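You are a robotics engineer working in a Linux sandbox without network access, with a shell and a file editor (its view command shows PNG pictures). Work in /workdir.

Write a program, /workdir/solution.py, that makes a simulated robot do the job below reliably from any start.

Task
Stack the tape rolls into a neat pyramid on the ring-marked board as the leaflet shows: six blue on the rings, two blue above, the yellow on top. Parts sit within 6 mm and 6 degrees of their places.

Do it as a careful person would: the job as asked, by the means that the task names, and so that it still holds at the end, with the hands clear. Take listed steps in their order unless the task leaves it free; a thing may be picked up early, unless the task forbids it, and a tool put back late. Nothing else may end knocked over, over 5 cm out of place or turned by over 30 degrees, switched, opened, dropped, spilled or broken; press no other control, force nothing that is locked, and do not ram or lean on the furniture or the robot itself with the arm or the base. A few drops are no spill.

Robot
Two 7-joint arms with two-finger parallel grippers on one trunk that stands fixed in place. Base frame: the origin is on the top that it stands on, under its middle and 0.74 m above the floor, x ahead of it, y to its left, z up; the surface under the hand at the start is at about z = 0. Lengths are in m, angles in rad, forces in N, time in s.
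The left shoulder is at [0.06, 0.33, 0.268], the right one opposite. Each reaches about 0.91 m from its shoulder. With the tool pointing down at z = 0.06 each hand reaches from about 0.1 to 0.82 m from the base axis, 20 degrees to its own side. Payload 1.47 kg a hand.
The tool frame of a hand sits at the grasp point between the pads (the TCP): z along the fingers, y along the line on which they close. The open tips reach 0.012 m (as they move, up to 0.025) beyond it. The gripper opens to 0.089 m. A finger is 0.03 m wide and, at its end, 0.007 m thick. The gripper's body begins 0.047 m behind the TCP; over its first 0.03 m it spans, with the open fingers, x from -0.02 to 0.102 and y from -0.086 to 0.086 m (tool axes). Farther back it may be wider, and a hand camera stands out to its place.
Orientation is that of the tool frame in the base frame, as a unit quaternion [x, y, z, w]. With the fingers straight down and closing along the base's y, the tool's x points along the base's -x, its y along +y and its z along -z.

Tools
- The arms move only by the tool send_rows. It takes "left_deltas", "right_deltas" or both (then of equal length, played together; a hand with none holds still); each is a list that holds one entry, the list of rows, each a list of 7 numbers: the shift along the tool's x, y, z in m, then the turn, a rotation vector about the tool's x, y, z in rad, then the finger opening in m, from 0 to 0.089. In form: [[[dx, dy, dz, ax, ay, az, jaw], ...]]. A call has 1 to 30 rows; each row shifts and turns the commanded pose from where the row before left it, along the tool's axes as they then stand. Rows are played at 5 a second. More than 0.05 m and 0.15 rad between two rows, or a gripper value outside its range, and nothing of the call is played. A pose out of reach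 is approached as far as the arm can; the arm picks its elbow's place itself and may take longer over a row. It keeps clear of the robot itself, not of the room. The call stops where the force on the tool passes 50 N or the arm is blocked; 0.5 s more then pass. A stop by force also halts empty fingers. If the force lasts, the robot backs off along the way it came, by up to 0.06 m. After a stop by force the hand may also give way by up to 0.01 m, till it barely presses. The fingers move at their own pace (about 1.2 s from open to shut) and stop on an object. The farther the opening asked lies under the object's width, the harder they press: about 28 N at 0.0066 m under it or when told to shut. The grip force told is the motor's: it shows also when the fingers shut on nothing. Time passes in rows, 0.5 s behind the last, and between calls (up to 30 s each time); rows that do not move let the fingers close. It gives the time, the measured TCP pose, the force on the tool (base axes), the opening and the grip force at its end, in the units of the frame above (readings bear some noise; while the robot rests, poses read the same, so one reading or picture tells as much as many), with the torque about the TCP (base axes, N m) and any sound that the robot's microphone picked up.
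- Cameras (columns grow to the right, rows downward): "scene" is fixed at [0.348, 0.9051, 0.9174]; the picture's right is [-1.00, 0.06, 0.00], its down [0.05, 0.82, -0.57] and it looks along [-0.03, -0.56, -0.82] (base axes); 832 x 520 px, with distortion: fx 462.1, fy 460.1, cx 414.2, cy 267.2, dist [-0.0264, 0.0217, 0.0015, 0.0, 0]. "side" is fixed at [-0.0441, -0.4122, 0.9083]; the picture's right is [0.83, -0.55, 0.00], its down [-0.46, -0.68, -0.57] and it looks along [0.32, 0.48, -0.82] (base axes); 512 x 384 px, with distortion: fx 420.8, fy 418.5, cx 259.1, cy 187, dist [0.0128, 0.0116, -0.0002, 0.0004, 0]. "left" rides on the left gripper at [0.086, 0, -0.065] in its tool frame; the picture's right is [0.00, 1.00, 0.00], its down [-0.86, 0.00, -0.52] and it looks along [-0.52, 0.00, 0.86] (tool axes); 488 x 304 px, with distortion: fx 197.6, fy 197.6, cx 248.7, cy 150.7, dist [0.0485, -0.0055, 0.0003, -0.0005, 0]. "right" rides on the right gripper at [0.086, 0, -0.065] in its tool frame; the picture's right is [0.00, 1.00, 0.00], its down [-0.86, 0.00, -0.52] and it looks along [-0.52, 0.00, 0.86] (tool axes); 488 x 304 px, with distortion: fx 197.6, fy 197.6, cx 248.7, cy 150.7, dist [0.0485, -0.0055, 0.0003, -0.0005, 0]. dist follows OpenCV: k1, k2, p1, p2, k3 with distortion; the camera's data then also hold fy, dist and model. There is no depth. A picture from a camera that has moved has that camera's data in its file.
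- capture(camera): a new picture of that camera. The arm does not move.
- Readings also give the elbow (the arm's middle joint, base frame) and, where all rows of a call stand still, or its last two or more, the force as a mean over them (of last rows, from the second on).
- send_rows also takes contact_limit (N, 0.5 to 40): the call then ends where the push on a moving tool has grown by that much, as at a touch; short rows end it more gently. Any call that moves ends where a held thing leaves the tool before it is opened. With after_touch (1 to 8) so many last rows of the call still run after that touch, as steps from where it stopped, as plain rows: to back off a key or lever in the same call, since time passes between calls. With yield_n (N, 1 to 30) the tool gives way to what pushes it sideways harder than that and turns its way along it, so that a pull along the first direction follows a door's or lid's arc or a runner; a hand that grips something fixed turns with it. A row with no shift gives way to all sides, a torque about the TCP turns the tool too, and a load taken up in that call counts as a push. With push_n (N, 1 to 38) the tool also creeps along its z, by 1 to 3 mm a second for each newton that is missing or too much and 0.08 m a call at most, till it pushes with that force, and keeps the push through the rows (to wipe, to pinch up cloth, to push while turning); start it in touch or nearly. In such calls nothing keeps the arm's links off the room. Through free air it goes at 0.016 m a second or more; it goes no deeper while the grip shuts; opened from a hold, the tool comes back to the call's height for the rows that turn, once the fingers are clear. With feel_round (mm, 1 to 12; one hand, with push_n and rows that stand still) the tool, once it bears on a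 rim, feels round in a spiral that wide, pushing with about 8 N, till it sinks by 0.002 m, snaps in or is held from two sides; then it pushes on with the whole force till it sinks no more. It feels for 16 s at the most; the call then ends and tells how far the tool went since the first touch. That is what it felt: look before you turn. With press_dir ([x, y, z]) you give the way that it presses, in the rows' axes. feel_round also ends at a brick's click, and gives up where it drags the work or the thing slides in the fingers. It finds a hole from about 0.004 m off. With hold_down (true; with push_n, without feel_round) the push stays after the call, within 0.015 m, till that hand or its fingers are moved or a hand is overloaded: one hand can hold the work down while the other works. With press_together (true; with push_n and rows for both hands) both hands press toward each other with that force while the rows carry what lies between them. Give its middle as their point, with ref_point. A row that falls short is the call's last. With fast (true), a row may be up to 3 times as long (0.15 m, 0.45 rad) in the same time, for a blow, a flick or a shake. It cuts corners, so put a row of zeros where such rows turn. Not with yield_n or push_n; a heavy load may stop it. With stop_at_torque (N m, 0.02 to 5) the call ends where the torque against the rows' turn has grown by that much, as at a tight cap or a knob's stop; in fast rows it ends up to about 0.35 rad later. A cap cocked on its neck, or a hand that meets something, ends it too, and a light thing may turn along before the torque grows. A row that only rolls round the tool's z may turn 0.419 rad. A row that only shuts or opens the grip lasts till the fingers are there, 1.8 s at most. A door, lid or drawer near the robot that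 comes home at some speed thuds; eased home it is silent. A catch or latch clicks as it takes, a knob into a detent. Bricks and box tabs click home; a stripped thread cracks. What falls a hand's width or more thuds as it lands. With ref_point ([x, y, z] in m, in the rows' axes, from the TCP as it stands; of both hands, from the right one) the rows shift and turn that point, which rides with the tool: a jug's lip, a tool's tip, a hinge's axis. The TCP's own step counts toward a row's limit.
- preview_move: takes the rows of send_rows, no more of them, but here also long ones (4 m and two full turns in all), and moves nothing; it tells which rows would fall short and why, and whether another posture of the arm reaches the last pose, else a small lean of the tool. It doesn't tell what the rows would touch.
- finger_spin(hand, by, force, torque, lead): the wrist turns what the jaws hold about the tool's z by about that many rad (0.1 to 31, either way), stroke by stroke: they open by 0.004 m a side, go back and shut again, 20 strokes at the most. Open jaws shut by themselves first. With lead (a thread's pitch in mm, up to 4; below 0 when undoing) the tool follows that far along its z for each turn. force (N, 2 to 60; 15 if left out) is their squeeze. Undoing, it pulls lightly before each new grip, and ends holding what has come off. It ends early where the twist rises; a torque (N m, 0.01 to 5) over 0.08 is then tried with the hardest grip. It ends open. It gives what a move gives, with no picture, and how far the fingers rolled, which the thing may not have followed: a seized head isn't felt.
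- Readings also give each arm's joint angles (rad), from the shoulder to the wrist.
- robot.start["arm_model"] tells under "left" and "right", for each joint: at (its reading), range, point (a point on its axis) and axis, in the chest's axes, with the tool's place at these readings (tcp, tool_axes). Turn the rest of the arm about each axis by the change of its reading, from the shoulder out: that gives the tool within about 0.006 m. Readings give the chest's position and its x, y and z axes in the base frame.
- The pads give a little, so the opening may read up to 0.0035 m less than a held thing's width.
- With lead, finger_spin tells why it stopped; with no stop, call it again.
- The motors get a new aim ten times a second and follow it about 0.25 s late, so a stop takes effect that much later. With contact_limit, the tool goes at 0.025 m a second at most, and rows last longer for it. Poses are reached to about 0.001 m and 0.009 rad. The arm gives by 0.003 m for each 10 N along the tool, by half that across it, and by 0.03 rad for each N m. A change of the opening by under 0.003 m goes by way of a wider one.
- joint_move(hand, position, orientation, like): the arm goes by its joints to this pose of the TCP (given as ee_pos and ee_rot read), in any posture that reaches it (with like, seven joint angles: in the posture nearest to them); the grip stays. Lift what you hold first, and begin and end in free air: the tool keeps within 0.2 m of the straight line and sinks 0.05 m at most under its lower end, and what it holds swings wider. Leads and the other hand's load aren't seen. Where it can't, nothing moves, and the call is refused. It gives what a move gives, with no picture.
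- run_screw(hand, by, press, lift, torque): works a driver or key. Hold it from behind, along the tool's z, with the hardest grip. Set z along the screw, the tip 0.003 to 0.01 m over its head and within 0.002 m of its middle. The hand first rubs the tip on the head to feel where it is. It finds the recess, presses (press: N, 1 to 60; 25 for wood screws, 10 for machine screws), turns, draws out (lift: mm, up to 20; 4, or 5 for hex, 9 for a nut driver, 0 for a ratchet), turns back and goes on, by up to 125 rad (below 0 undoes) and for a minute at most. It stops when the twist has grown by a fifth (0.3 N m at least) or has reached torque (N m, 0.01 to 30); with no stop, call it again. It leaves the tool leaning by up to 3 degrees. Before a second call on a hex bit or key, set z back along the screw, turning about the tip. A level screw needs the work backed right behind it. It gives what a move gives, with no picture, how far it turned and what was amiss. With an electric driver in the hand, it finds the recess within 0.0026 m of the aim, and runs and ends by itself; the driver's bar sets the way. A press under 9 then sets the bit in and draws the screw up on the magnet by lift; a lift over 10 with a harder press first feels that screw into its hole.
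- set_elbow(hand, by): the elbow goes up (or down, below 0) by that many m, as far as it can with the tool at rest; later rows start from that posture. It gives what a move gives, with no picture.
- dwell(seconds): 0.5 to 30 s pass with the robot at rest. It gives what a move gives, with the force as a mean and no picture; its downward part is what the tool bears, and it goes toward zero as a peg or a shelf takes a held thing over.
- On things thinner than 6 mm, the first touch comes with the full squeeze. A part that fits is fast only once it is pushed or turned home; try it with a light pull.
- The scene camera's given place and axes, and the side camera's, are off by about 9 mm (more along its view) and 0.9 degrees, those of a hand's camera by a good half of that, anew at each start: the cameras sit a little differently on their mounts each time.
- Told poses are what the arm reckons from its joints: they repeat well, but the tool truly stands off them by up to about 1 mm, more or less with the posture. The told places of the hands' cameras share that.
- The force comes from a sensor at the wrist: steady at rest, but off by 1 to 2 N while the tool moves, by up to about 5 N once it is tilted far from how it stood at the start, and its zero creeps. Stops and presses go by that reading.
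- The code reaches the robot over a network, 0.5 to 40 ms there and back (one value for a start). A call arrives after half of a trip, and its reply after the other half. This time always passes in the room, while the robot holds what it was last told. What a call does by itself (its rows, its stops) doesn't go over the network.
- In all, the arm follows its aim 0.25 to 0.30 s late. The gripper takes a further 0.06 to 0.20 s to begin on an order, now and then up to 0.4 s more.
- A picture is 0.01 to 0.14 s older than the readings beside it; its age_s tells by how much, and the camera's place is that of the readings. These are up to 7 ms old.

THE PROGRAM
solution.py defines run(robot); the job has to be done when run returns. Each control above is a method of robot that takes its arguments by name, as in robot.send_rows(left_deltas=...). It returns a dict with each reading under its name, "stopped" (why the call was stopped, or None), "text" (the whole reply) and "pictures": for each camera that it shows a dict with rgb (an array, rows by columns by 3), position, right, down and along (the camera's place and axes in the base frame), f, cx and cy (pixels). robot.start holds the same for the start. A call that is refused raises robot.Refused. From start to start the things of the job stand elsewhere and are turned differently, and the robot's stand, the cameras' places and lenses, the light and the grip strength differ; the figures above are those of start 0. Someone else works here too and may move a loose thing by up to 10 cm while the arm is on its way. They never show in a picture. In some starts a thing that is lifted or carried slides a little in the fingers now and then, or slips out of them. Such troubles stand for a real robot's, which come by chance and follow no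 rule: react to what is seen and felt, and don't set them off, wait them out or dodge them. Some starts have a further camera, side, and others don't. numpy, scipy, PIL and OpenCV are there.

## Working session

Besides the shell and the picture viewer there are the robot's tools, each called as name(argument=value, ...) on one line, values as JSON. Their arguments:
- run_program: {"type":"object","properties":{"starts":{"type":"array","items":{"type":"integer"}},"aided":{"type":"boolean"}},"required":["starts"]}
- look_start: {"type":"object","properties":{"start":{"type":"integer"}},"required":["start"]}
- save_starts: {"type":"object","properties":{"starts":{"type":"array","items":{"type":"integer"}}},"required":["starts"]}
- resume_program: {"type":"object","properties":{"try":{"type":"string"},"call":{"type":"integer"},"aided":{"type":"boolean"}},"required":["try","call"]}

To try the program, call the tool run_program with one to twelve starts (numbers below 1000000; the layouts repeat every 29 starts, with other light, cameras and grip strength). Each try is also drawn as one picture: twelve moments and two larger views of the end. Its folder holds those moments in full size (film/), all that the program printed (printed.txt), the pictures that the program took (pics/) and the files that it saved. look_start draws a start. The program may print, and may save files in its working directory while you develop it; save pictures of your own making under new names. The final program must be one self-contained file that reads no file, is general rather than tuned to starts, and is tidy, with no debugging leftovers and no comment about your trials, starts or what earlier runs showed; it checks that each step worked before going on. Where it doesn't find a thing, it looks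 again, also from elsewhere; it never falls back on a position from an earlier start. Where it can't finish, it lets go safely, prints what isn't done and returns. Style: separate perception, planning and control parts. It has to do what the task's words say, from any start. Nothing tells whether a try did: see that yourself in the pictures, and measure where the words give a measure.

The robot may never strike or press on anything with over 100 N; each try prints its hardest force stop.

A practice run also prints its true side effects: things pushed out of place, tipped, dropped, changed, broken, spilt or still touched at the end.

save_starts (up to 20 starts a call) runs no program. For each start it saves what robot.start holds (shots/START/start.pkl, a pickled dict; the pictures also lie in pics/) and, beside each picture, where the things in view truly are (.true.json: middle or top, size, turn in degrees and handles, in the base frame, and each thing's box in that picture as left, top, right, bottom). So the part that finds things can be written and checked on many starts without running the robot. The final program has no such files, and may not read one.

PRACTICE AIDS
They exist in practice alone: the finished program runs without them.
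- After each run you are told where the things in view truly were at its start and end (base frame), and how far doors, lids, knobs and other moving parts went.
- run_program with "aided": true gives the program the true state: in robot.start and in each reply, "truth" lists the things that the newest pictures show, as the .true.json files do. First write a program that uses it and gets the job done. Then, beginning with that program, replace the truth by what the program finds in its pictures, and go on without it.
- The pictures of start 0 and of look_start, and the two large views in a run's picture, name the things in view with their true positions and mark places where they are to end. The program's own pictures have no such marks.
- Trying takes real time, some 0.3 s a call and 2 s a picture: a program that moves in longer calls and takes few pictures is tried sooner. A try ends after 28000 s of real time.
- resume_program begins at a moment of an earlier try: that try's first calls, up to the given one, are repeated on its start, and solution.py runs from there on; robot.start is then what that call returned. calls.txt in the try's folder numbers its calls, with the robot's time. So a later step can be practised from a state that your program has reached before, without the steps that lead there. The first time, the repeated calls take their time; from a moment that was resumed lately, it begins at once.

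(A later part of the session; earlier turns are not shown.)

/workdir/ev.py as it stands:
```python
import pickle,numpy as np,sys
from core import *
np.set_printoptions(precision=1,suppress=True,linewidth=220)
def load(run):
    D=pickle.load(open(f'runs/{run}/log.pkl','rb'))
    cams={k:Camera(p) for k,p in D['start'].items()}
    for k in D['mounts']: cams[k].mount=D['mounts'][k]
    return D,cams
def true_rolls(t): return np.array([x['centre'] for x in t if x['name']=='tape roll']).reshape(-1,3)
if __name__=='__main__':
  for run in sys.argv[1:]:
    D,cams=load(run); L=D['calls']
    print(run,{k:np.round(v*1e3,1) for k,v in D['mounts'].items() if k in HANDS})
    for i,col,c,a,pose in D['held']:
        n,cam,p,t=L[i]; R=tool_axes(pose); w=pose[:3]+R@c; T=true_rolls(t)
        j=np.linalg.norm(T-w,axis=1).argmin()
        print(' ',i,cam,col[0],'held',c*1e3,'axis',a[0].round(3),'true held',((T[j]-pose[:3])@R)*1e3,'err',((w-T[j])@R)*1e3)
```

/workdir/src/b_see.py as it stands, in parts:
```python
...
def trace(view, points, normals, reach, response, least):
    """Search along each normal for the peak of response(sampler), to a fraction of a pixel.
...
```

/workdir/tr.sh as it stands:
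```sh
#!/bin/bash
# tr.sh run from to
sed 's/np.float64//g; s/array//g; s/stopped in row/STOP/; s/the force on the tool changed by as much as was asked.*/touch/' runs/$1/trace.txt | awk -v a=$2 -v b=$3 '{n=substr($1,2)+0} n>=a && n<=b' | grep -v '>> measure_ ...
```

run_program(starts=[15,19,20,21,22,23,24,25,26,27,28], aided=true)

```text
start 15: the program ran to its end; ended at 393 s after 232 calls; force stops 0; side effects: none; picture: runs/009_start15/film.png
truly, at the start (base frame, m): ring-marked board middle [0.278, -0.108, 0.009], turned 166.0 degrees; tape roll middle [0.15, 0.147, 0.025], turned -47.0 degrees; tape roll middle [0.218, -0.353, 0.025], turned -67.0 degrees; tape roll middle [0.307, 0.344, 0.025], turned 105.0 degrees; tape roll middle [0.164, -0.508, 0.025], turned -120.0 degrees; tape roll middle [0.424, 0.139, 0.025], turned -122.0 degrees; tape roll middle [0.404, -0.361, 0.025], turned 143.0 degrees; tape roll middle [0.456, 0.312, 0.025], turned 65.0 degrees; tape roll middle [0.632, -0.367, 0.025], turned -177.0 degrees; tape roll middle [0.308, -0.519, 0.025], turned -95.0 degrees; leaflet middle [0.623, -0.037, 0.133], turned -92.0 degrees
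truly, at the end (base frame, m): ring-marked board middle [0.278, -0.108, 0.009], turned 166.0 degrees; tape roll middle [0.191, -0.034, 0.043], turned -99.0 degrees; tape roll middle [0.229, -0.095, 0.093], turned -4.0 degrees; tape roll middle [0.29, -0.057, 0.043], turned 41.0 degrees; tape roll middle [0.167, -0.133, 0.043], turned -25.0 degrees; tape roll middle [0.266, -0.156, 0.043], turned -59.0 degrees; tape roll middle [0.328, -0.119, 0.093], turned -179.0 degrees; tape roll middle [0.39, -0.082, 0.043], turned 10.0 degrees; tape roll middle [0.365, -0.18, 0.043], turned -131.0 degrees; tape roll middle [0.278, -0.107, 0.143], turned -13.0 degrees
[84 126.6] Set down: blue roll, back row, at +0.000 m along the board, 0.8 mm off.
[104 166.9] Set down: blue roll, back row, at -0.102 m along the board, 0.7 mm off.
[122 200.0] Set down: blue roll, back row, at +0.102 m along the board, 0.4 mm off.
[141 236.6] Set down: blue roll, front row, at -0.102 m along the board, 0.2 mm off.
[157 263.6] Set down: blue roll, front row, at +0.000 m along the board, 1.1 mm off.
[173 290.8] Set down: blue roll, front row, at +0.102 m along the board, 1.2 mm off.
[192 319.9] Set down: blue roll, second layer, at -0.051 m along the board, 1.1 mm off.
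[208 347.0] Set down: blue roll, second layer, at +0.051 m along the board, 0.9 mm off.
[227 381.1] Set down: yellow roll, top, at +0.000 m along the board, 0.8 mm off.
[230 384.8] The pyramid stands.

start 19: the program ran to its end; ended at 414 s after 234 calls; force stops 0; side effects: none; picture: runs/009_start19/film.png
truly, at the start (base frame, m): ring-marked board middle [0.337, 0.15, 0.009], turned -90.0 degrees; tape roll middle [0.183, 0.405, 0.025], turned -174.0 degrees; tape roll middle [0.232, -0.121, 0.025], turned -12.0 degrees; tape roll middle [0.157, 0.577, 0.025], turned -136.0 degrees; tape roll middle [0.234, -0.333, 0.025], turned -12.0 degrees; tape roll middle [0.322, 0.448, 0.025], turned 97.0 degrees; tape roll middle [0.381, -0.13, 0.025], turned 162.0 degrees; tape roll middle [0.539, 0.603, 0.025], turned 46.0 degrees; tape roll middle [0.568, -0.133, 0.025], turned -119.0 degrees; tape roll middle [0.388, -0.31, 0.025], turned -175.0 degrees; leaflet middle [0.645, 0.174, 0.133], turned -88.0 degrees
truly, at the end (base frame, m): ring-marked board middle [0.337, 0.15, 0.009], turned -90.0 degrees; tape roll middle [0.336, 0.201, 0.093], turned 126.0 degrees; tape roll middle [0.287, 0.047, 0.043], turned 67.0 degrees; tape roll middle [0.285, 0.252, 0.043], turned 121.0 degrees; tape roll middle [0.337, 0.099, 0.093], turned -6.0 degrees; tape roll middle [0.387, 0.151, 0.043], turned 48.0 degrees; tape roll middle [0.286, 0.149, 0.043], turned -12.0 degrees; tape roll middle [0.387, 0.253, 0.043], turned 4.0 degrees; tape roll middle [0.389, 0.049, 0.043], turned -93.0 degrees; tape roll middle [0.338, 0.15, 0.143], turned 153.0 degrees; clamp disc middle [0.37, -0.84, 0.007], turned -90.0 degrees; filter wheel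 middle [0.37, -0.975, 0.009], turned -65.0 degrees
[81 125.5] Set down: blue roll, back row, at +0.000 m along the board, 1.5 mm off.
[99 159.4] Set down: blue roll, back row, at +0.102 m along the board, 0.4 mm off.
[118 194.3] Set down: blue roll, back row, at -0.102 m along the board, 0.6 mm off.
[134 221.6] Set down: blue roll, front row, at -0.102 m along the board, 1.1 mm off.
[153 261.3] Set down: blue roll, front row, at +0.000 m along the board, 1.2 mm off.
[169 287.8] Set down: blue roll, front row, at +0.102 m along the board, 1.3 mm off.
[191 327.4] Set down: blue roll, second layer, at -0.051 m along the board, 1.1 mm off.
[207 356.6] Set down: blue roll, second layer, at +0.051 m along the board, 0.8 mm off.
[228 398.0] Set down: yellow roll, top, at +0.000 m along the board, 0.6 mm off.
[231 401.8] The pyramid stands.

start 20: the program ran to its end; ended at 410 s after 234 calls; force stops 0; side effects: none; picture: runs/009_start20/film.png
truly, at the start (base frame, m): ring-marked board middle [0.321, 0.168, 0.009], turned -179.0 degrees; tape roll middle [0.192, 0.416, 0.025], turned 104.0 degrees; tape roll middle [0.249, -0.062, 0.025], turned -27.0 degrees; tape roll middle [0.203, 0.571, 0.025], turned 93.0 degrees; tape roll middle [0.227, -0.248, 0.025], turned 76.0 degrees; tape roll middle [0.356, 0.444, 0.025], turned 17.0 degrees; tape roll middle [0.399, -0.047, 0.025], turned 144.0 degrees; tape roll middle [0.396, 0.648, 0.025], turned -117.0 degrees; tape roll middle [0.584, -0.071, 0.025], turned -117.0 degrees; tape roll middle [0.432, -0.203, 0.025], turned 173.0 degrees; leaflet middle [0.646, 0.227, 0.133], turned -92.0 degrees
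truly, at the end (base frame, m): ring-marked board middle [0.321, 0.168, 0.009], turned -179.0 degrees; tape roll middle [0.27, 0.168, 0.093], turned 23.0 degrees; tape roll middle [0.219, 0.219, 0.043], turned 63.0 degrees; tape roll middle [0.32, 0.22, 0.043], turned 24.0 degrees; tape roll middle [0.22, 0.116, 0.043], turned 38.0 degrees; tape roll middle [0.371, 0.169, 0.093], turned -41.0 degrees; tape roll middle [0.424, 0.12, 0.043], turned 158.0 degrees; tape roll middle [0.424, 0.222, 0.043], turned -177.0 degrees; tape roll middle [0.321, 0.119, 0.043], turned -76.0 degrees; tape roll middle [0.322, 0.169, 0.143], turned -113.0 degrees; clamp disc middle [0.37, -0.79, 0.007], turned -90.0 degrees; filter wheel middle [0.37, -0.925, 0.009], turned -65.0 degrees
[82 131.4] Set down: blue roll, back row, at +0.102 m along the board, 0.9 mm off.
[100 167.1] Set down: blue roll, back row, at +0.000 m along the board, 2.2 mm off.
[116 191.5] Set down: blue roll, back row, at -0.102 m along the board, 1.4 mm off.
[132 218.5] Set down: blue roll, front row, at +0.102 m along the board, 2.2 mm off.
[151 255.0] Set down: blue roll, front row, at +0.000 m along the board, 1.8 mm off.
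[167 283.1] Set down: blue roll, front row, at -0.102 m along the board, 2.4 mm off.
[187 319.1] Set down: blue roll, second layer, at +0.051 m along the board, 1.1 mm off.
[203 346.5] Set down: blue roll, second layer, at -0.051 m along the board, 1.1 mm off.
[209 354.9] Trying again: the yellow roll is no longer where it was.
[228 393.8] Set down: yellow roll, top, at +0.000 m along the board, 1.7 mm off.
[231 398.2] The pyramid stands.

start 21: the program ran to its end; ended at 408 s after 232 calls; force stops 0; side effects: none; picture: runs/009_start21/film.png
truly, at the start (base frame, m): ring-marked board middle [0.355, 0.2, 0.009], turned -90.0 degrees; tape roll middle [0.236, 0.449, 0.025], turned 6.0 degrees; tape roll middle [0.265, -0.083, 0.025], turned -23.0 degrees; tape roll middle [0.235, 0.636, 0.025], turned 179.0 degrees; tape roll middle [0.283, -0.243, 0.025], turned -125.0 degrees; tape roll middle [0.44, 0.484, 0.025], turned 173.0 degrees; tape roll middle [0.419, -0.069, 0.025], turned 133.0 degrees; tape roll middle [0.423, 0.665, 0.025], turned -157.0 degrees; tape roll middle [0.594, -0.104, 0.025], turned -29.0 degrees; tape roll middle [0.555, -0.271, 0.025], turned -44.0 degrees; leaflet middle [0.629, 0.24, 0.133], turned -91.0 degrees
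truly, at the end (base frame, m): ring-marked board middle [0.355, 0.2, 0.009], turned -90.0 degrees; tape roll middle [0.356, 0.25, 0.093], turned -42.0 degrees; tape roll middle [0.304, 0.2, 0.043], turned 26.0 degrees; tape roll middle [0.304, 0.302, 0.043], turned 127.0 degrees; tape roll middle [0.305, 0.097, 0.043], turned 16.0 degrees; tape roll middle [0.406, 0.2, 0.043], turned -175.0 degrees; tape roll middle [0.356, 0.15, 0.093], turned 149.0 degrees; tape roll middle [0.405, 0.303, 0.043], turned 156.0 degrees; tape roll middle [0.406, 0.098, 0.043], turned -14.0 degrees; tape roll middle [0.355, 0.2, 0.143], turned -88.0 degrees; clamp disc middle [0.37, -0.79, 0.007], turned -90.0 degrees; filter wheel middle [0.37, -0.925, 0.009], turned -65.0 degrees
[79 118.6] Set down: blue roll, back row, at +0.102 m along the board, 0.3 mm off.
[98 153.7] Set down: blue roll, back row, at +0.000 m along the board, 0.8 mm off.
[114 181.1] Set down: blue roll, back row, at -0.102 m along the board, 0.6 mm off.
[130 208.4] Set down: blue roll, front row, at -0.102 m along the board, 1.1 mm off.
[146 235.1] Set down: blue roll, front row, at +0.000 m along the board, 1.7 mm off.
[165 272.1] Set down: blue roll, front row, at +0.102 m along the board, 0.5 mm off.
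[187 316.3] Set down: blue roll, second layer, at -0.051 m along the board, 1.7 mm off.
[203 343.8] Set down: blue roll, second layer, at +0.051 m along the board, 1.7 mm off.
[224 383.8] Set down: yellow roll, top, at +0.000 m along the board, 0.6 mm off.
[230 400.2] The pyramid stands.

start 22: the program ran to its end; ended at 535 s after 317 calls; force stops 0; side effects: none; picture: runs/009_start22/film.png
truly, at the start (base frame, m): ring-marked board middle [0.331, 0.192, 0.009], turned 179.0 degrees; tape roll middle [0.212, 0.405, 0.025], turned -111.0 degrees; tape roll middle [0.276, -0.035, 0.025], turned -53.0 degrees; tape roll middle [0.292, 0.652, 0.025], turned 24.0 degrees; tape roll middle [0.271, -0.224, 0.025], turned -3.0 degrees; tape roll middle [0.363, 0.434, 0.025], turned 94.0 degrees; tape roll middle [0.43, -0.016, 0.025], turned -10.0 degrees; tape roll middle [0.551, 0.557, 0.025], turned 165.0 degrees; tape roll middle [0.625, -0.066, 0.025], turned 28.0 degrees; tape roll middle [0.405, -0.226, 0.025], turned 126.0 degrees; leaflet middle [0.652, 0.247, 0.133], turned -92.0 degrees
truly, at the end (base frame, m): ring-marked board middle [0.331, 0.192, 0.009], turned 179.0 degrees; tape roll middle [0.279, 0.194, 0.093], turned 176.0 degrees; tape roll middle [0.23, 0.247, 0.043], turned 179.0 degrees; tape roll middle [0.333, 0.243, 0.043], turned 91.0 degrees; tape roll middle [0.227, 0.143, 0.043], turned 10.0 degrees; tape roll middle [0.381, 0.192, 0.093], turned 10.0 degrees; tape roll middle [0.431, 0.14, 0.043], turned 20.0 degrees; tape roll middle [0.435, 0.242, 0.043], turned 76.0 degrees; tape roll middle [0.331, 0.142, 0.043], turned 58.0 degrees; tape roll middle [0.331, 0.193, 0.143], turned 177.0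 degrees; clamp disc middle [0.37, -0.79, 0.007], turned -90.0 degrees; filter wheel middle [0.37, -0.925, 0.009], turned -65.0 degrees
[79 123.3] Set down: blue roll, back row, at -0.102 m along the board, 1.2 mm off.
[98 159.9] Set down: blue roll, back row, at +0.000 m along the board, 1.9 mm off.
[114 188.1] Set down: blue roll, back row, at +0.102 m along the board, 2.4 mm off.
[133 224.0] Set down: blue roll, front row, at +0.000 m along the board, 1.8 mm off.
[166 273.6] Trying again: the roll doesn't come down to its place.
[208 331.4] Trying again: the roll doesn't come down to its place.
[237 382.4] Set down: blue roll, front row, at -0.102 m along the board, 1.2 mm off.
[253 407.5] Set down: blue roll, front row, at +0.102 m along the board, 0.4 mm off.
[272 441.6] Set down: blue roll, second layer, at -0.051 m along the board, 0.7 mm off.
[288 469.7] Set down: blue roll, second layer, at +0.051 m along the board, 0.7 mm off.
[309 511.0] Set down: yellow roll, top, at +0.000 m along the board, 0.7 mm off.
[315 528.0] The pyramid stands.

start 23: the program ran to its end; ended at 407 s after 232 calls; force stops 0; side effects: none; picture: runs/009_start23/film.png
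truly, at the start (base frame, m): ring-marked board middle [0.401, 0.16, 0.009], turned -89.0 degrees; tape roll middle [0.343, 0.419, 0.025], turned -83.0 degrees; tape roll middle [0.413, -0.131, 0.025], turned -24.0 degrees; tape roll middle [0.174, 0.489, 0.025], turned 30.0 degrees; tape roll middle [0.259, -0.204, 0.025], turned 53.0 degrees; tape roll middle [0.501, 0.465, 0.025], turned 176.0 degrees; tape roll middle [0.628, -0.233, 0.025], turned -151.0 degrees; tape roll middle [0.381, 0.623, 0.025], turned -88.0 degrees; tape roll middle [0.574, -0.102, 0.025], turned -93.0 degrees; tape roll middle [0.412, -0.331, 0.025], turned 179.0 degrees; leaflet middle [0.664, 0.177, 0.133], turned -89.0 degrees
truly, at the end (base frame, m): ring-marked board middle [0.401, 0.16, 0.009], turned -89.0 degrees; tape roll middle [0.399, 0.212, 0.093], turned -120.0 degrees; tape roll middle [0.451, 0.16, 0.043], turned 11.0 degrees; tape roll middle [0.35, 0.16, 0.043], turned -171.0 degrees; tape roll middle [0.35, 0.057, 0.043], turned 142.0 degrees; tape roll middle [0.451, 0.262, 0.043], turned 150.0 degrees; tape roll middle [0.452, 0.059, 0.043], turned -118.0 degrees; tape roll middle [0.35, 0.262, 0.043], turned -130.0 degrees; tape roll middle [0.401, 0.108, 0.093], turned -71.0 degrees; tape roll middle [0.401, 0.16, 0.143], turned -128.0 degrees; clamp disc middle [0.37, -0.84, 0.007], turned -90.0 degrees; filter wheel middle [0.37, -0.975, 0.009], turned -65.0 degrees
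[79 116.3] Set down: blue roll, back row, at +0.000 m along the board, 0.6 mm off.
[95 144.6] Set down: blue roll, back row, at +0.102 m along the board, 1.2 mm off.
[114 178.9] Set down: blue roll, back row, at -0.102 m along the board, 0.2 mm off.
[131 214.2] Set down: blue roll, front row, at +0.000 m along the board, 0.6 mm off.
[147 242.8] Set down: blue roll, front row, at -0.102 m along the board, 1.2 mm off.
[163 271.2] Set down: blue roll, front row, at +0.102 m along the board, 1.3 mm off.
[184 309.1] Set down: blue roll, second layer, at +0.051 m along the board, 1.2 mm off.
[203 344.2] Set down: blue roll, second layer, at -0.051 m along the board, 1.7 mm off.
[224 382.4] Set down: yellow roll, top, at +0.000 m along the board, 0.4 mm off.
[230 398.9] The pyramid stands.

start 24: the program ran to its end; ended at 464 s after 296 calls; force stops 0; side effects: none; picture: runs/009_start24/film.png
truly, at the start (base frame, m): ring-marked board middle [0.329, 0.198, 0.009], turned -12.0 degrees; tape roll middle [0.263, 0.522, 0.025], turned 91.0 degrees; tape roll middle [0.135, -0.071, 0.025], turned 19.0 degrees; tape roll middle [0.122, 0.592, 0.025], turned 99.0 degrees; tape roll middle [0.287, -0.205, 0.025], turned -167.0 degrees; tape roll middle [0.428, 0.45, 0.025], turned -178.0 degrees; tape roll middle [0.367, -0.053, 0.025], turned 122.0 degrees; tape roll middle [0.521, 0.612, 0.025], turned 160.0 degrees; tape roll middle [0.661, -0.101, 0.025], turned -123.0 degrees; tape roll middle [0.519, -0.201, 0.025], turned 97.0 degrees; leaflet middle [0.658, 0.223, 0.133], turned -88.0 degrees
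truly, at the end (base frame, m): ring-marked board middle [0.329, 0.198, 0.009], turned -12.0 degrees; tape roll middle [0.34, 0.248, 0.043], turned 82.0 degrees; tape roll middle [0.218, 0.168, 0.043], turned -64.0 degrees; tape roll middle [0.278, 0.209, 0.093], turned -13.0 degrees; tape roll middle [0.318, 0.149, 0.043], turned 142.0 degrees; tape roll middle [0.379, 0.188, 0.093], turned 136.0 degrees; tape roll middle [0.24, 0.269, 0.043], turned 21.0 degrees; tape roll middle [0.439, 0.228, 0.043], turned 64.0 degrees; tape roll middle [0.418, 0.128, 0.043], turned -93.0 degrees; tape roll middle [0.329, 0.199, 0.143], turned 126.0 degrees; clamp disc middle [0.37, -0.79, 0.007], turned -90.0 degrees; filter wheel middle [0.37, -0.925, 0.009], turned -65.0 degrees
[79 121.5] Set down: blue roll, back row, at -0.102 m along the board, 1.8 mm off.
[98 157.3] Set down: blue roll, back row, at +0.000 m along the board, 1.1 mm off.
[114 185.8] Set down: blue roll, back row, at +0.102 m along the board, 1.1 mm off.
[133 222.4] Set down: blue roll, front row, at +0.102 m along the board, 0.7 mm off.
[149 252.7] Set down: blue roll, front row, at -0.102 m along the board, 1.0 mm off.
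[165 279.3] Set down: blue roll, front row, at +0.000 m along the board, 1.6 mm off.
[187 325.1] Set down: blue roll, second layer, at -0.051 m along the board, 1.1 mm off.
[203 351.3] Set down: blue roll, second layer, at +0.051 m along the board, 1.1 mm off.
[231 376.2] Trying again: the right arm has no clear way.
[263 398.7] Trying again: the right arm has no clear way.
[291 452.5] Set down: yellow roll, top, at +0.000 m along the board, 0.9 mm off.
[294 456.8] The pyramid stands.

start 25: the program ran to its end; ended at 433 s after 251 calls; force stops 0; side effects: none; picture: runs/009_start25/film.png
truly, at the start (base frame, m): ring-marked board middle [0.329, 0.256, 0.009], turned -11.0 degrees; tape roll middle [0.194, 0.504, 0.025], turned 158.0 degrees; tape roll middle [0.144, -0.039, 0.025], turned -50.0 degrees; tape roll middle [0.215, 0.659, 0.025], turned 17.0 degrees; tape roll middle [0.178, -0.237, 0.025], turned -12.0 degrees; tape roll middle [0.355, 0.494, 0.025], turned -167.0 degrees; tape roll middle [0.362, -0.015, 0.025], turned 162.0 degrees; tape roll middle [0.42, 0.622, 0.025], turned -170.0 degrees; tape roll middle [0.633, -0.087, 0.025], turned -60.0 degrees; tape roll middle [0.347, -0.194, 0.025], turned -30.0 degrees; leaflet middle [0.656, 0.264, 0.133], turned -89.0 degrees
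truly, at the end (base frame, m): ring-marked board middle [0.329, 0.256, 0.009], turned -11.0 degrees; tape roll middle [0.24, 0.326, 0.043], turned 111.0 degrees; tape roll middle [0.28, 0.265, 0.093], turned -50.0 degrees; tape roll middle [0.34, 0.306, 0.043], turned -54.0 degrees; tape roll middle [0.221, 0.225, 0.043], turned -131.0 degrees; tape roll middle [0.381, 0.246, 0.093], turned 155.0 degrees; tape roll middle [0.42, 0.187, 0.043], turned -72.0 degrees; tape roll middle [0.44, 0.287, 0.043], turned 141.0 degrees; tape roll middle [0.32, 0.205, 0.043], turned -18.0 degrees; tape roll middle [0.329, 0.256, 0.143], turned 19.0 degrees; clamp disc middle [0.37, -0.79, 0.007], turned -90.0 degrees; filter wheel middle [0.37, -0.925, 0.009], turned -65.0 degrees
[81 125.0] Set down: blue roll, back row, at -0.102 m along the board, 2.1 mm off.
[97 151.8] Set down: blue roll, back row, at +0.000 m along the board, 1.5 mm off.
[113 178.0] Set down: blue roll, back row, at +0.102 m along the board, 1.9 mm off.
[131 212.4] Set down: blue roll, front row, at -0.102 m along the board, 2.4 mm off.
[147 240.6] Set down: blue roll, front row, at +0.000 m along the board, 1.2 mm off.
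[167 282.1] Set down: blue roll, front row, at +0.102 m along the board, 1.1 mm off.
[189 320.1] Set down: blue roll, front row, at -0.102 m along the board, 1.6 mm off.
[211 363.4] Set down: blue roll, second layer, at -0.051 m along the board, 1.8 mm off.
[227 388.5] Set down: blue roll, second layer, at +0.051 m along the board, 2.2 mm off.
[246 422.5] Set down: yellow roll, top, at +0.000 m along the board, 0.6 mm off.
[249 426.2] The pyramid stands.

start 26: the program ran to its end; ended at 387 s after 228 calls; force stops 0; side effects: none; picture: runs/009_start26/film.png
truly, at the start (base frame, m): ring-marked board middle [0.355, 0.25, 0.009], turned -90.0 degrees; tape roll middle [0.244, 0.543, 0.025], turned 169.0 degrees; tape roll middle [0.262, -0.013, 0.025], turned -42.0 degrees; tape roll middle [0.102, 0.717, 0.025], turned 155.0 degrees; tape roll middle [0.244, -0.2, 0.025], turned 150.0 degrees; tape roll middle [0.429, 0.523, 0.025], turned -56.0 degrees; tape roll middle [0.424, -0.03, 0.025], turned 85.0 degrees; tape roll middle [0.341, 0.728, 0.025], turned -107.0 degrees; tape roll middle [0.611, -0.061, 0.025], turned 12.0 degrees; tape roll middle [0.452, -0.228, 0.025], turned -143.0 degrees; leaflet middle [0.635, 0.294, 0.133], turned -95.0 degrees
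truly, at the end (base frame, m): ring-marked board middle [0.355, 0.25, 0.009], turned -90.0 degrees; tape roll middle [0.353, 0.301, 0.093], turned 114.0 degrees; tape roll middle [0.303, 0.249, 0.043], turned 84.0 degrees; tape roll middle [0.302, 0.352, 0.043], turned 14.0 degrees; tape roll middle [0.353, 0.199, 0.093], turned -164.0 degrees; tape roll middle [0.404, 0.251, 0.043], turned -92.0 degrees; tape roll middle [0.404, 0.148, 0.043], turned 123.0 degrees; tape roll middle [0.405, 0.352, 0.043], turned -154.0 degrees; tape roll middle [0.303, 0.148, 0.043], turned 41.0 degrees; tape roll middle [0.354, 0.25, 0.143], turned -105.0 degrees; clamp disc middle [0.37, -0.74, 0.007], turned -90.0 degrees; filter wheel middle [0.37, -0.875, 0.009], turned -65.0 degrees
[81 124.0] Set down: blue roll, back row, at +0.000 m along the board, 1.7 mm off.
[97 148.3] Set down: blue roll, back row, at +0.102 m along the board, 1.4 mm off.
[113 177.1] Set down: blue roll, back row, at -0.102 m along the board, 1.1 mm off.
[130 207.3] Set down: blue roll, front row, at +0.000 m along the board, 1.0 mm off.
[147 238.5] Set down: blue roll, front row, at -0.102 m along the board, 1.4 mm off.
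[166 273.3] Set down: blue roll, front row, at +0.102 m along the board, 0.8 mm off.
[188 316.2] Set down: blue roll, second layer, at +0.051 m along the board, 1.8 mm off.
[204 342.4] Set down: blue roll, second layer, at -0.051 m along the board, 1.2 mm off.
[223 376.1] Set down: yellow roll, top, at +0.000 m along the board, 1.0 mm off.
[226 379.8] The pyramid stands.

start 27: the program ran to its end; ended at 464 s after 296 calls; force stops 0; side effects: none; picture: runs/009_start27/film.png
truly, at the start (base frame, m): ring-marked board middle [0.355, 0.25, 0.009], turned -90.0 degrees; tape roll middle [0.212, 0.504, 0.025], turned -83.0 degrees; tape roll middle [0.278, -0.072, 0.025], turned -24.0 degrees; tape roll middle [0.13, 0.644, 0.025], turned 0.0 degrees; tape roll middle [0.3, -0.261, 0.025], turned 76.0 degrees; tape roll middle [0.39, 0.577, 0.025], turned -106.0 degrees; tape roll middle [0.422, -0.042, 0.025], turned -66.0 degrees; tape roll middle [0.448, 0.726, 0.025], turned -33.0 degrees; tape roll middle [0.656, -0.051, 0.025], turned 90.0 degrees; tape roll middle [0.561, -0.193, 0.025], turned -117.0 degrees; leaflet middle [0.644, 0.274, 0.133], turned -90.0 degrees
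truly, at the end (base frame, m): ring-marked board middle [0.355, 0.25, 0.009], turned -90.0 degrees; tape roll middle [0.355, 0.301, 0.093], turned -133.0 degrees; tape roll middle [0.305, 0.25, 0.043], turned 3.0 degrees; tape roll middle [0.304, 0.352, 0.043], turned -133.0 degrees; tape roll middle [0.305, 0.147, 0.043], turned -94.0 degrees; tape roll middle [0.407, 0.25, 0.043], turned -93.0 degrees; tape roll middle [0.356, 0.199, 0.093], turned -46.0 degrees; tape roll middle [0.406, 0.352, 0.043], turned -74.0 degrees; tape roll middle [0.407, 0.148, 0.043], turned 118.0 degrees; tape roll middle [0.356, 0.25, 0.143], turned -91.0 degrees; clamp disc middle [0.37, -0.74, 0.007], turned -90.0 degrees; filter wheel middle [0.37, -0.875, 0.009], turned -65.0 degrees
[79 122.8] Set down: blue roll, back row, at +0.102 m along the board, 1.4 mm off.
[98 157.7] Set down: blue roll, back row, at +0.000 m along the board, 1.6 mm off.
[114 186.2] Set down: blue roll, back row, at -0.102 m along the board, 0.4 mm off.
[130 214.0] Set down: blue roll, front row, at +0.000 m along the board, 1.2 mm off.
[146 243.3] Set down: blue roll, front row, at -0.102 m along the board, 1.3 mm off.
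[165 281.4] Set down: blue roll, front row, at +0.102 m along the board, 1.1 mm off.
[187 325.9] Set down: blue roll, second layer, at -0.051 m along the board, 1.1 mm off.
[203 353.2] Set down: blue roll, second layer, at +0.051 m along the board, 1.3 mm off.
[231 377.8] Trying again: the right arm has no clear way.
[263 399.6] Trying again: the right arm has no clear way.
[291 452.4] Set down: yellow roll, top, at +0.000 m along the board, 1.7 mm off.
[294 456.4] The pyramid stands.

start 28: the program ran to its end; ended at 398 s after 227 calls; force stops 0; side effects: none; picture: runs/009_start28/film.png
truly, at the start (base frame, m): ring-marked board middle [0.322, 0.219, 0.009], turned -90.0 degrees; tape roll middle [0.277, 0.481, 0.025], turned -94.0 degrees; tape roll middle [0.246, -0.05, 0.025], turned -127.0 degrees; tape roll middle [0.16, 0.621, 0.025], turned 48.0 degrees; tape roll middle [0.191, -0.244, 0.025], turned 122.0 degrees; tape roll middle [0.4, 0.505, 0.025], turned 79.0 degrees; tape roll middle [0.411, -0.06, 0.025], turned 154.0 degrees; tape roll middle [0.528, 0.632, 0.025], turned 91.0 degrees; tape roll middle [0.674, -0.124, 0.025], turned 165.0 degrees; tape roll middle [0.515, -0.225, 0.025], turned 66.0 degrees; leaflet middle [0.622, 0.227, 0.133], turned -99.0 degrees
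truly, at the end (base frame, m): ring-marked board middle [0.322, 0.219, 0.009], turned -90.0 degrees; tape roll middle [0.321, 0.271, 0.093], turned -128.0 degrees; tape roll middle [0.27, 0.22, 0.043], turned -90.0 degrees; tape roll middle [0.27, 0.323, 0.043], turned -100.0 degrees; tape roll middle [0.321, 0.169, 0.093], turned 161.0 degrees; tape roll middle [0.372, 0.221, 0.043], turned 89.0 degrees; tape roll middle [0.27, 0.118, 0.043], turned -169.0 degrees; tape roll middle [0.373, 0.321, 0.043], turned 45.0 degrees; tape roll middle [0.371, 0.117, 0.043], turned -155.0 degrees; tape roll middle [0.321, 0.22, 0.143], turned 113.0 degrees; clamp disc middle [0.37, -0.79, 0.007], turned -90.0 degrees; filter wheel middle [0.37, -0.925, 0.009], turned -65.0 degrees
[79 126.0] Set down: blue roll, back row, at +0.102 m along the board, 1.7 mm off.
[98 160.9] Set down: blue roll, back row, at +0.000 m along the board, 1.2 mm off.
[114 189.0] Set down: blue roll, back row, at -0.102 m along the board, 1.2 mm off.
[130 216.6] Set down: blue roll, front row, at +0.000 m along the board, 1.5 mm off.
[147 247.5] Set down: blue roll, front row, at -0.102 m along the board, 1.2 mm off.
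[163 274.1] Set down: blue roll, front row, at +0.102 m along the board, 1.0 mm off.
[182 307.3] Set down: blue roll, second layer, at +0.051 m along the board, 1.3 mm off.
[198 333.4] Set down: blue roll, second layer, at -0.051 m along the board, 1.9 mm off.
[219 374.5] Set down: yellow roll, top, at +0.000 m along the board, 0.3 mm off.
[225 390.8] The pyramid stands.
```

```bash
cd /workdir; ./tr.sh 009_start22 134 168 190 | grep -v "^\[[0-9]* [0-9.]*\] capture"; echo; ./tr.sh 009_start24 206 236 330 | cut -c1-330 | head -16
```

```text
[135 230.7] right 26 [0.292, -0.1883, 0.1197] 0.0403 [0.0, 0.1, 0.0]   
[137 232.4] right 5 [0.2917, -0.1883, 0.0934] 0.0401 [0.3, 0.0, 0.3]   
[138 235.4] right 6 [0.2916, -0.188, 0.0343] 0.0403 [0.1, -0.2, 0.3]   
[139 237.0] right 2 [0.2915, -0.188, 0.0342] 0.0127 [0.0, 0.7, 0.1]   
[140 239.2] right 8 [0.2916, -0.1883, 0.1194] 0.0127 [0.1, -0.3, -1.6]   
[142 244.2] right 22 [0.289, -0.0434, 0.1467] 0.0127 [-0.1, 0.0, -1.2]   
[143 249.2] right 22 [0.207, 0.1086, 0.122] 0.0127 [0.2, 0.4, -1.8]   
[144 249.2] held [ 0.     -0.0413  0.01  ] [-0. -0. -1.]
[145 251.3] right 5 [0.2071, 0.1084, 0.122] 0.0127 [0.2, 0.6, -1.8]   
[146 252.5] right 8 [0.2078, 0.1089, 0.1091] 0.0127 [0.4, 0.1, -1.3]   ['right hand out of reach, approached as far as the arm can: row 2 (row 2: joint 1 at its end (1 is at the shoulder); s
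[147 252.5] held [ 0.     -0.0413  0.009 ] [-0. -0. -1.]
[148 254.1] right 5 [0.2077, 0.1085, 0.1167] 0.0127 [0.0, 0.5, -1.7]   
[149 255.7] right 5 [0.2067, 0.1077, 0.1171] 0.0127 [0.0, 0.4, -1.8]   
[150 256.9] right 8 [0.2077, 0.1086, 0.102] 0.0127 [0.4, -0.5, -0.9]   ['right hand out of reach, approached as far as the arm can: row 2 (row 2: joint 1 at its end (1 is at the shoulder); s
[151 256.9] held [ 0.     -0.0413  0.009 ] [-0. -0. -1.]
[152 258.5] right 5 [0.2078, 0.108, 0.1105] 0.0127 [0.4, 0.3, -1.5]   
[153 260.1] right 5 [0.2065, 0.1082, 0.1103] 0.0127 [0.4, 0.3, -1.2]   
[154 260.9] right 7 [0.2079, 0.1083, 0.1071] 0.0127 [0.2, 0.1, -1.1]   ['right hand out of reach, approached as far as the arm can: row 1 (row 1: joint 1 at its end (1 is at the shoulder); s
[155 260.9] held [ 0.     -0.0413  0.009 ] [-0. -0. -1.]
[156 262.5] right 5 [0.2079, 0.1079, 0.1155] 0.0127 [0.3, 0.4, -1.4]   
[157 264.1] right 5 [0.206, 0.1085, 0.115] 0.0127 [0.7, -0.1, -1.4]   
[158 265.2] right 8 [0.2068, 0.1083, 0.1045] 0.0127 [0.1, -0.2, -1.1]   ['right hand out of reach, approached as far as the arm can: row 2 (row 2: joint 1 at its end (1 is at the shoulder); 
[159 265.2] held [ 0.     -0.0413  0.009 ] [-0. -0. -1.]
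[160 266.9] right 5 [0.2075, 0.1084, 0.1124] 0.0127 [0.4, 0.1, -0.9]   
[161 268.4] right 5 [0.2075, 0.1084, 0.1123] 0.0127 [0.3, 0.4, -1.2]   
[162 269.2] right 7 [0.2073, 0.1085, 0.1074] 0.0127 [-0.2, 0.0, -1.3]   ['right hand out of reach, approached as far as the arm can: row 1 (row 1: joint 1 at its end (1 is at the shoulder); 
[163 269.2] held [ 0.     -0.0413  0.009 ] [-0. -0. -1.]
[164 270.9] right 5 [0.2075, 0.1083, 0.1158] 0.0127 [0.0, 0.6, -1.2]   
[165 272.0] right 2 [0.2087, 0.1082, 0.1027] 0.0127 [0.7, 0.3, -0.9]   ['right hand out of reach, approached as far as the arm can: row 2 (row 2: joint 1 at its end (1 is at the shoulder); s
[166 273.6] right 5 [0.2072, 0.1084, 0.1248] 0.0127 [0.0, 0.3, -1.4]   
[166 273.6] PRINT Trying again: the roll doesn't come down to its place.
[168 276.6] right 12 [0.2195, -0.0713, 0.1056] 0.0127 [0.1, 0.1, -1.6]   

[206 354.6] capture left 53
[206 354.6] world Placement(x=(0.3284218799882657), y=(0.1985489840076825), yaw=(-0.20074097373197874)) Placement(x=(0.5589820398840737), y=(0.21075892142331923), yaw=(0.05235987755982989)) {'right': ([-0.004 , -0.0029, -0.0027, -0.0053,  0.0019, -0.    ]), 'left': ([-0.0075, -0.0008, -0.0007,  0.0062, -0.0011,  0.0017])} [('y',
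[206 354.6] >> carry_out Move(roll=Roll(colour='yellow', centre=([ 0.5179, -0.2007,  0.025 ]), axis=([0., 0., 1.]), error=(0.0006399559527229015)), hand='right', side=1, slot=Slot(step=3, colour='yellow', along=0.0, across=0.0, layer=2), spot=None)
[208 362.1] left 24 [0.2307, 0.7132, 0.3006] 0.04 [0.2, -0.1, -0.1]   
[210 367.5] right 24 [0.4916, -0.2321, 0.1197] 0.04 [0.6, -0.1, 0.5]   
[211 367.5] capture right 54
[212 369.4] right 5 [0.4913, -0.2319, 0.0939] 0.04 [0.4, 0.1, 0.4]   
[213 372.3] right 6 [0.4916, -0.232, 0.0343] 0.04 [0.7, 0.3, 0.6]   
[214 373.9] right 2 [0.4915, -0.232, 0.0342] 0.0128 [0.4, -0.5, 1.0]   
[215 376.2] right 8 [0.4915, -0.2325, 0.1195] 0.0128 [0.4, -0.1, -1.0]   
[216 376.2] preview right hand would fall short: row 10, 11 (row 10: joint 1 at its end (1 is at the shoulder); short by 0.03 m and 0.052 rad; another posture of the arm reaches the last pose)
[217 376.2] preview right hand would fall short: row 10, 11 (row 10: joint 1 at its end (1 is at the shoulder); short by 0.029 m and 0.035 rad; another posture of the arm reaches the last pose)
[218 376.2] preview right hand would fall short: row 11, 12 (row 11: joint 1 at its end (1 is at the shoulder); short by 0.035 m and 0.035 rad; another posture of the arm reaches the last pose)
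[219 376.2] preview right hand would fall short: row 11, 12 (row 11: joint 1 at its end (1 is at the shoulder); short by 0.036 m and 0.035 rad; another posture of the arm reaches the last pose)
[220 376.2] preview right hand would fall short: row 11, 12 (row 11: joint 1 at its end (1 is at the shoulder); short by 0.038 m and 0.017 rad; another posture of the arm reaches the last pose)
[221 376.2] preview right hand would fall short: row 10, 11 (row 10: joint 1 at its end (1 is at the shoulder); short by 0.033 m and 0.07 rad; another posture of the arm reaches the last pose)
```

```bash
cd /workdir && ./tr.sh 009_start20 203 214 200; python3 - <<'EOF'
from ev import *
np.set_printoptions(precision=3)
D,cams=load('009_start20')
last=None
for n,cam,p,t in D['calls']:
    T=true_rolls(t)
    for x in T:
        if np.linalg.norm(x[:2]-[0.432,-0.203])<0.12 : 
            if last is None or np.linalg.norm(x-last)>0.002: print(n,cam,x); last=x
EOF
```

```text
[203 346.5] capture left 52
[203 346.5] PRINT Set down: blue roll, second layer, at -0.051 m along the board, 1.1 mm off.
[203 346.5] >> check_stack
[205 349.6] left 8 [0.3217, 0.189, 0.2584] 0.04 [0.7, 0.1, -0.6]   
[206 349.6] capture left 53
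[206 349.6] world Placement(x=(0.32112769245182937), y=(0.16886250985071877), yaw=(-3.1263243473250646)) Placement(x=(0.5520509745883317), y=(0.23020815255598123), yaw=(-0.05235987755982989)) {'right'
[206 349.6] >> carry_out Move(roll=Roll(colour='yellow', centre=([ 0.4301, -0.1616,  0.043 ]), axis=([0., 0., 1.]), error=(0.0016893784049789881)), hand='left', side=-1, slot=Slot(step=3, colour='yell
[208 354.9] left 16 [0.4035, -0.13, 0.1368] 0.04 [0.5, 0.0, -1.0]   
[209 354.9] capture left 54
[209 354.9] PRINT Trying again: the yellow roll is no longer where it was.
[209 354.9] >> carry_out Move(roll=Roll(colour='yellow', centre=([ 0.4324, -0.2001,  0.025 ]), axis=([0., 0., 1.]), error=(0.0006921328860557939)), hand='right', side=-1, slot=Slot(step=3, colour='yel
[211 359.9] left 21 [0.4684, 0.3001, 0.2035] 0.04 [0.3, -0.2, -0.5]   
[212 364.7] left 21 [0.2334, 0.715, 0.3004] 0.04 [0.5, -0.1, -0.6]   
[214 370.4] right 25 [0.4066, -0.1686, 0.1195] 0.0403 [0.3, 0.2, -0.2]   
5 left [ 0.432 -0.203  0.025]
```

```bash
cd /workdir && python3 - <<'EOF'
import pickle,re,glob,numpy as np
np.set_printoptions(precision=3,suppress=True,linewidth=200)
S=pickle.load(open('shots/0/start.pkl','rb'))
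for h in ('left','right'):
    m=S['arm_model'][h]
    print(h,{k:v for k,v in m.items() if k!='joints'} if isinstance(m,dict) else '')
    for j in m['joints']: print('  ',j)
rows=[]
for f in glob.glob('runs/00[89]*/trace.txt'):
    for l in open(f):
        m=re.match(r'\[\d+ [\d.]+\] (left|right) \d+ \[(.*?)\] \S+ \[.*?\] \[(.*?)\]',l)
        if m:
            p=np.array(eval(m[2])); q=np.array(eval(m[3])); s=1 if m[1]=='left' else -1
            d=p[:2]-[0.06,0.33*s]
            rows.append([s,-s*np.arctan2(d[1],d[0]),np.hypot(*d),p[2],*q])
R=np.array(rows); np.save('joints.npy',R)
for s in (1,-1):
    A=R[R[:,0]==s]
    print('hand',s,len(A))
    for a in np.arange(-1.3,1.4,0.2):
        B=A[(A[:,1]>=a)&(A[:,1]<a+0.2)]
        if len(B): print(f'{a:5.1f}',len(B),'j1',np.percentile(B[:,4],[0,50,100]),'j2',np.percentile(B[:,5],[0,50,100]),'j3',np.percentile(B[:,6],[0,50,100]))
EOF
```

```text
left {'at': [0.83514, -0.1508, -0.33144, 2.0724, -0.05131, 1.21213, -2.61538], 'range': [[-3.05433, 3.05433], [-2.02458, 2.05949], [-3.05433, 3.05433], [-0.05236, 3.15905], [-3.05433, 3.05433], [-1.65806, 3.10669], [-3.05433, 3.05433]], 'point': [[0.06, 0.33, 0.0], [0.06, 0.33, 0.0], [0.0305, 0.3626, 0.2897], [0.0761, 0.3377, 0.2972], [0.379, 0.1667, 0.2494], [0.379, 0.1667, 0.2494], [0.4448, 0.1285, 0.1525]], 'axis': [[0.0, 0.0, -1.0], [0.7414, 0.6711, 0.0], [0.1008, -0.1114, -0.9887], [0.4851, 0.8731, -0.0489], [-0.8101, 0.4697, 0.3509], [0.5014, 0.8652, -0.0009], [0.0003, 0.0008, 1.0]], 'slides': [False, False, False, False, False, False, False], 'tcp': [0.4447, 0.1284, 0.0027], 'tool_axes': [[-1.0, -0.0011, 0.0003], [-0.0011, 1.0, -0.0008], [-0.0003, -0.0008, -1.0]]}Traceback (most recent call last):
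  File "<stdin>", line 7, in <module>
KeyError: 'joints'
```

```bash
cd /workdir && python3 - <<'EOF'
import pickle,re,glob,numpy as np
np.set_printoptions(precision=2,suppress=True,linewidth=200)
S=pickle.load(open('shots/0/start.pkl','rb'))
print(S['arm_model']['right'])
rows=[]
for f in glob.glob('runs/00[89]*/trace.txt'):
    for l in open(f):
        m=re.match(r'\[\d+ [\d.]+\] (left|right) \d+ \[(.*?)\] \S+ \[.*?\] \[(.*?)\]',l)
        if m:
            p=np.array(eval(m[2])); q=np.array(eval(m[3])); s=1 if m[1]=='left' else -1
            d=p[:2]-[0.06,0.33*s]
            rows.append([s,np.arctan2(d[1],d[0]),np.hypot(*d),p[2],*q])
R=np.array(rows); np.save('joints.npy',R)
for s in (1,-1):
    A=R[R[:,0]==s]
    print('hand',s,len(A))
    for a in np.arange(-1.5,1.5,0.25):
        B=A[(A[:,1]>=a)&(A[:,1]<a+0.25)]
        if len(B): print(f'{a:5.2f}',len(B),'j1',np.percentile(B[:,4],[0,50,100]),'j2',np.percentile(B[:,5],[0,50,100]),'j3',np.percentile(B[:,6],[0,50,100]),'j5',np.percentile(B[:,8],[0,50,100]))
EOF
grep -h "^\[14[356] " runs/009_start22/trace.txt | cut -c1-420
```

```text
{'at': [1.44199, -0.41469, -0.88244, 2.13733, -0.32969, 1.29207, -2.44451], 'range': [[-3.05433, 3.05433], [-2.02458, 2.05949], [-3.05433, 3.05433], [-0.05236, 3.15905], [-3.05433, 3.05433], [-1.65806, 3.10669], [-3.05433, 3.05433]], 'point': [[0.06, -0.33, 0.0], [0.06, -0.33, 0.0], [0.0448, -0.4471, 0.2682], [0.089, -0.422, 0.2816], [0.373, -0.2168, 0.2578], [0.373, -0.2168, 0.2578], [0.4312, -0.168, 0.1608]], 'axis': [[0.0, 0.0, 1.0], [-0.9917, 0.1284, 0.0], [-0.0517, -0.3995, 0.9153], [-0.5393, 0.7826, 0.3111], [0.7369, 0.6173, -0.2754], [-0.6422, 0.7666, -0.0001], [-0.0001, -0.0002, -1.0]], 'slides': [False, False, False, False, False, False, False], 'tcp': [0.4312, -0.1681, 0.011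], 'tool_axes': [[-1.0, -0.0002, 0.0001], [-0.0002, 1.0, -0.0002], [-0.0001, -0.0002, -1.0]]}
hand 1 1795
-1.50 45 j1 [0.67 0.98 1.93] j2 [-0.1   0.53  1.04] j3 [-0.54  0.37  0.73] j5 [-0.63 -0.26  0.27]
-1.25 131 j1 [0.22 0.82 2.85] j2 [-0.31  0.29  1.38] j3 [-1.84  0.39  0.92] j5 [-0.74 -0.05  1.45]
-1.00 198 j1 [-1.42  0.62  2.92] j2 [-1.09  0.32  1.01] j3 [-2.09  0.32  2.14] j5 [-0.74 -0.04  1.18]
-0.75 204 j1 [-0.88  0.27  1.38] j2 [-0.91 -0.3   0.93] j3 [-0.83  0.3   1.43] j5 [-0.66  0.14  0.72]
-0.50 346 j1 [-0.77  0.25  2.42] j2 [-1.02 -0.49  1.21] j3 [-2.23  0.11  1.26] j5 [-0.63  0.05  1.29]
-0.25 220 j1 [-0.84  0.31  2.3 ] j2 [-0.99 -0.39  0.98] j3 [-2.32 -0.14  0.86] j5 [-0.88 -0.04  0.98]
 0.00 145 j1 [-0.79  0.13  1.95] j2 [-0.85 -0.23  0.98] j3 [-2.2  -0.19  0.57] j5 [-0.66 -0.04  1.04]
 0.25 105 j1 [-1.16 -0.13  1.53] j2 [-1.09 -0.15  0.44] j3 [-2.03 -0.27  0.78] j5 [-0.98  0.05  0.32]
 0.50 146 j1 [-1.04 -0.34  0.8 ] j2 [-0.87 -0.16  0.75] j3 [-1.46 -0.31  0.56] j5 [-0.57  0.02  0.67]
 0.75 80 j1 [-1.02 -0.34  1.39] j2 [-0.85 -0.2   0.8 ] j3 [-2.21 -0.5   0.14] j5 [-0.8   0.02  0.85]
 1.00 121 j1 [-1.4  -0.47  0.44] j2 [-1.25 -0.24  0.52] j3 [-1.33 -0.61  0.23] j5 [-0.8  -0.11  0.52]
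 1.25 49 j1 [-0.98 -0.35  0.59] j2 [-1.43 -0.52  0.55] j3 [-1.9  -1.04 -0.48] j5 [-1.32 -0.44  0.69]
hand -1 1086
-1.25 82 j1 [-1.62 -0.05  1.33] j2 [-1.42 -0.42  0.25] j3 [-2.55 -0.91  0.42] j5 [-1.15 -0.4   0.14]
-1.00 5 j1 [-1.08 -1.07 -1.07] j2 [-0.84 -0.76 -0.46] j3 [0.22 0.25 0.28] j5 [0.18 0.2  0.23]
-0.75 6 j1 [-0.93  0.4   0.6 ] j2 [-0.41 -0.25  0.11] j3 [-1.2  -1.06  0.26] j5 [-0.49 -0.18  0.22]
-0.50 13 j1 [-0.83 -0.45  1.69] j2 [-0.67 -0.25  0.22] j3 [-1.85  0.16  0.58] j5 [-0.69 -0.    0.37]
-0.25 42 j1 [-0.92  0.46  2.04] j2 [-1.45 -0.17  0.52] j3 [-2.06 -0.71  0.55] j5 [-0.92 -0.04  0.51]
 0.00 99 j1 [-0.9   0.69  2.42] j2 [-1.14 -0.62  1.03] j3 [-2.46 -0.43  0.73] j5 [-1.01 -0.25  0.57]
 0.25 158 j1 [-0.51  0.91  2.79] j2 [-1.48 -0.24  0.93] j3 [-2.17 -0.61  0.76] j5 [-1.49 -0.01  0.62]
 0.50 79 j1 [-1.38  0.92  2.07] j2 [-1.53 -0.04  0.47] j3 [-1.51 -0.3   2.13] j5 [-1.5   0.05  0.57]
 0.75 200 j1 [-1.5   0.93  3.06] j2 [-1.22  0.17  0.83] j3 [-1.98  0.    2.31] j5 [-1.    0.11  1.04]
 1.00 370 j1 [-1.34  1.39  3.06] j2 [-1.28  0.39  0.98] j3 [-1.87 -0.32  2.03] j5 [-1.41  0.09  1.02]
 1.25 32 j1 [0.44 0.86 1.22] j2 [-0.8   0.33  0.5 ] j3 [-0.05  0.45  0.89] j5 [-0.5  -0.18  0.05]
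[143 249.2] right 22 [0.207, 0.1086, 0.122] 0.0127 [0.2, 0.4, -1.8] [3.06, -0.733, -1.662, 2.161, -0.852, 1.091, 2.375]  
[145 251.3] right 5 [0.2071, 0.1084, 0.122] 0.0127 [0.2, 0.6, -1.8] [3.06, -0.733, -1.662, 2.161, -0.85, 1.091, 2.375]  
[146 252.5] right 8 [0.2078, 0.1089, 0.1091] 0.0127 [0.4, 0.1, -1.3] [3.063, -0.96, -1.604, 2.147, -1.051, 1.23, 2.489]  ['right hand out of reach, approached as far as the arm can: row 2 (row 2: joint 1 at its end (1 is at the shoulder); short by 0.006 m and 0.0 rad)']
```

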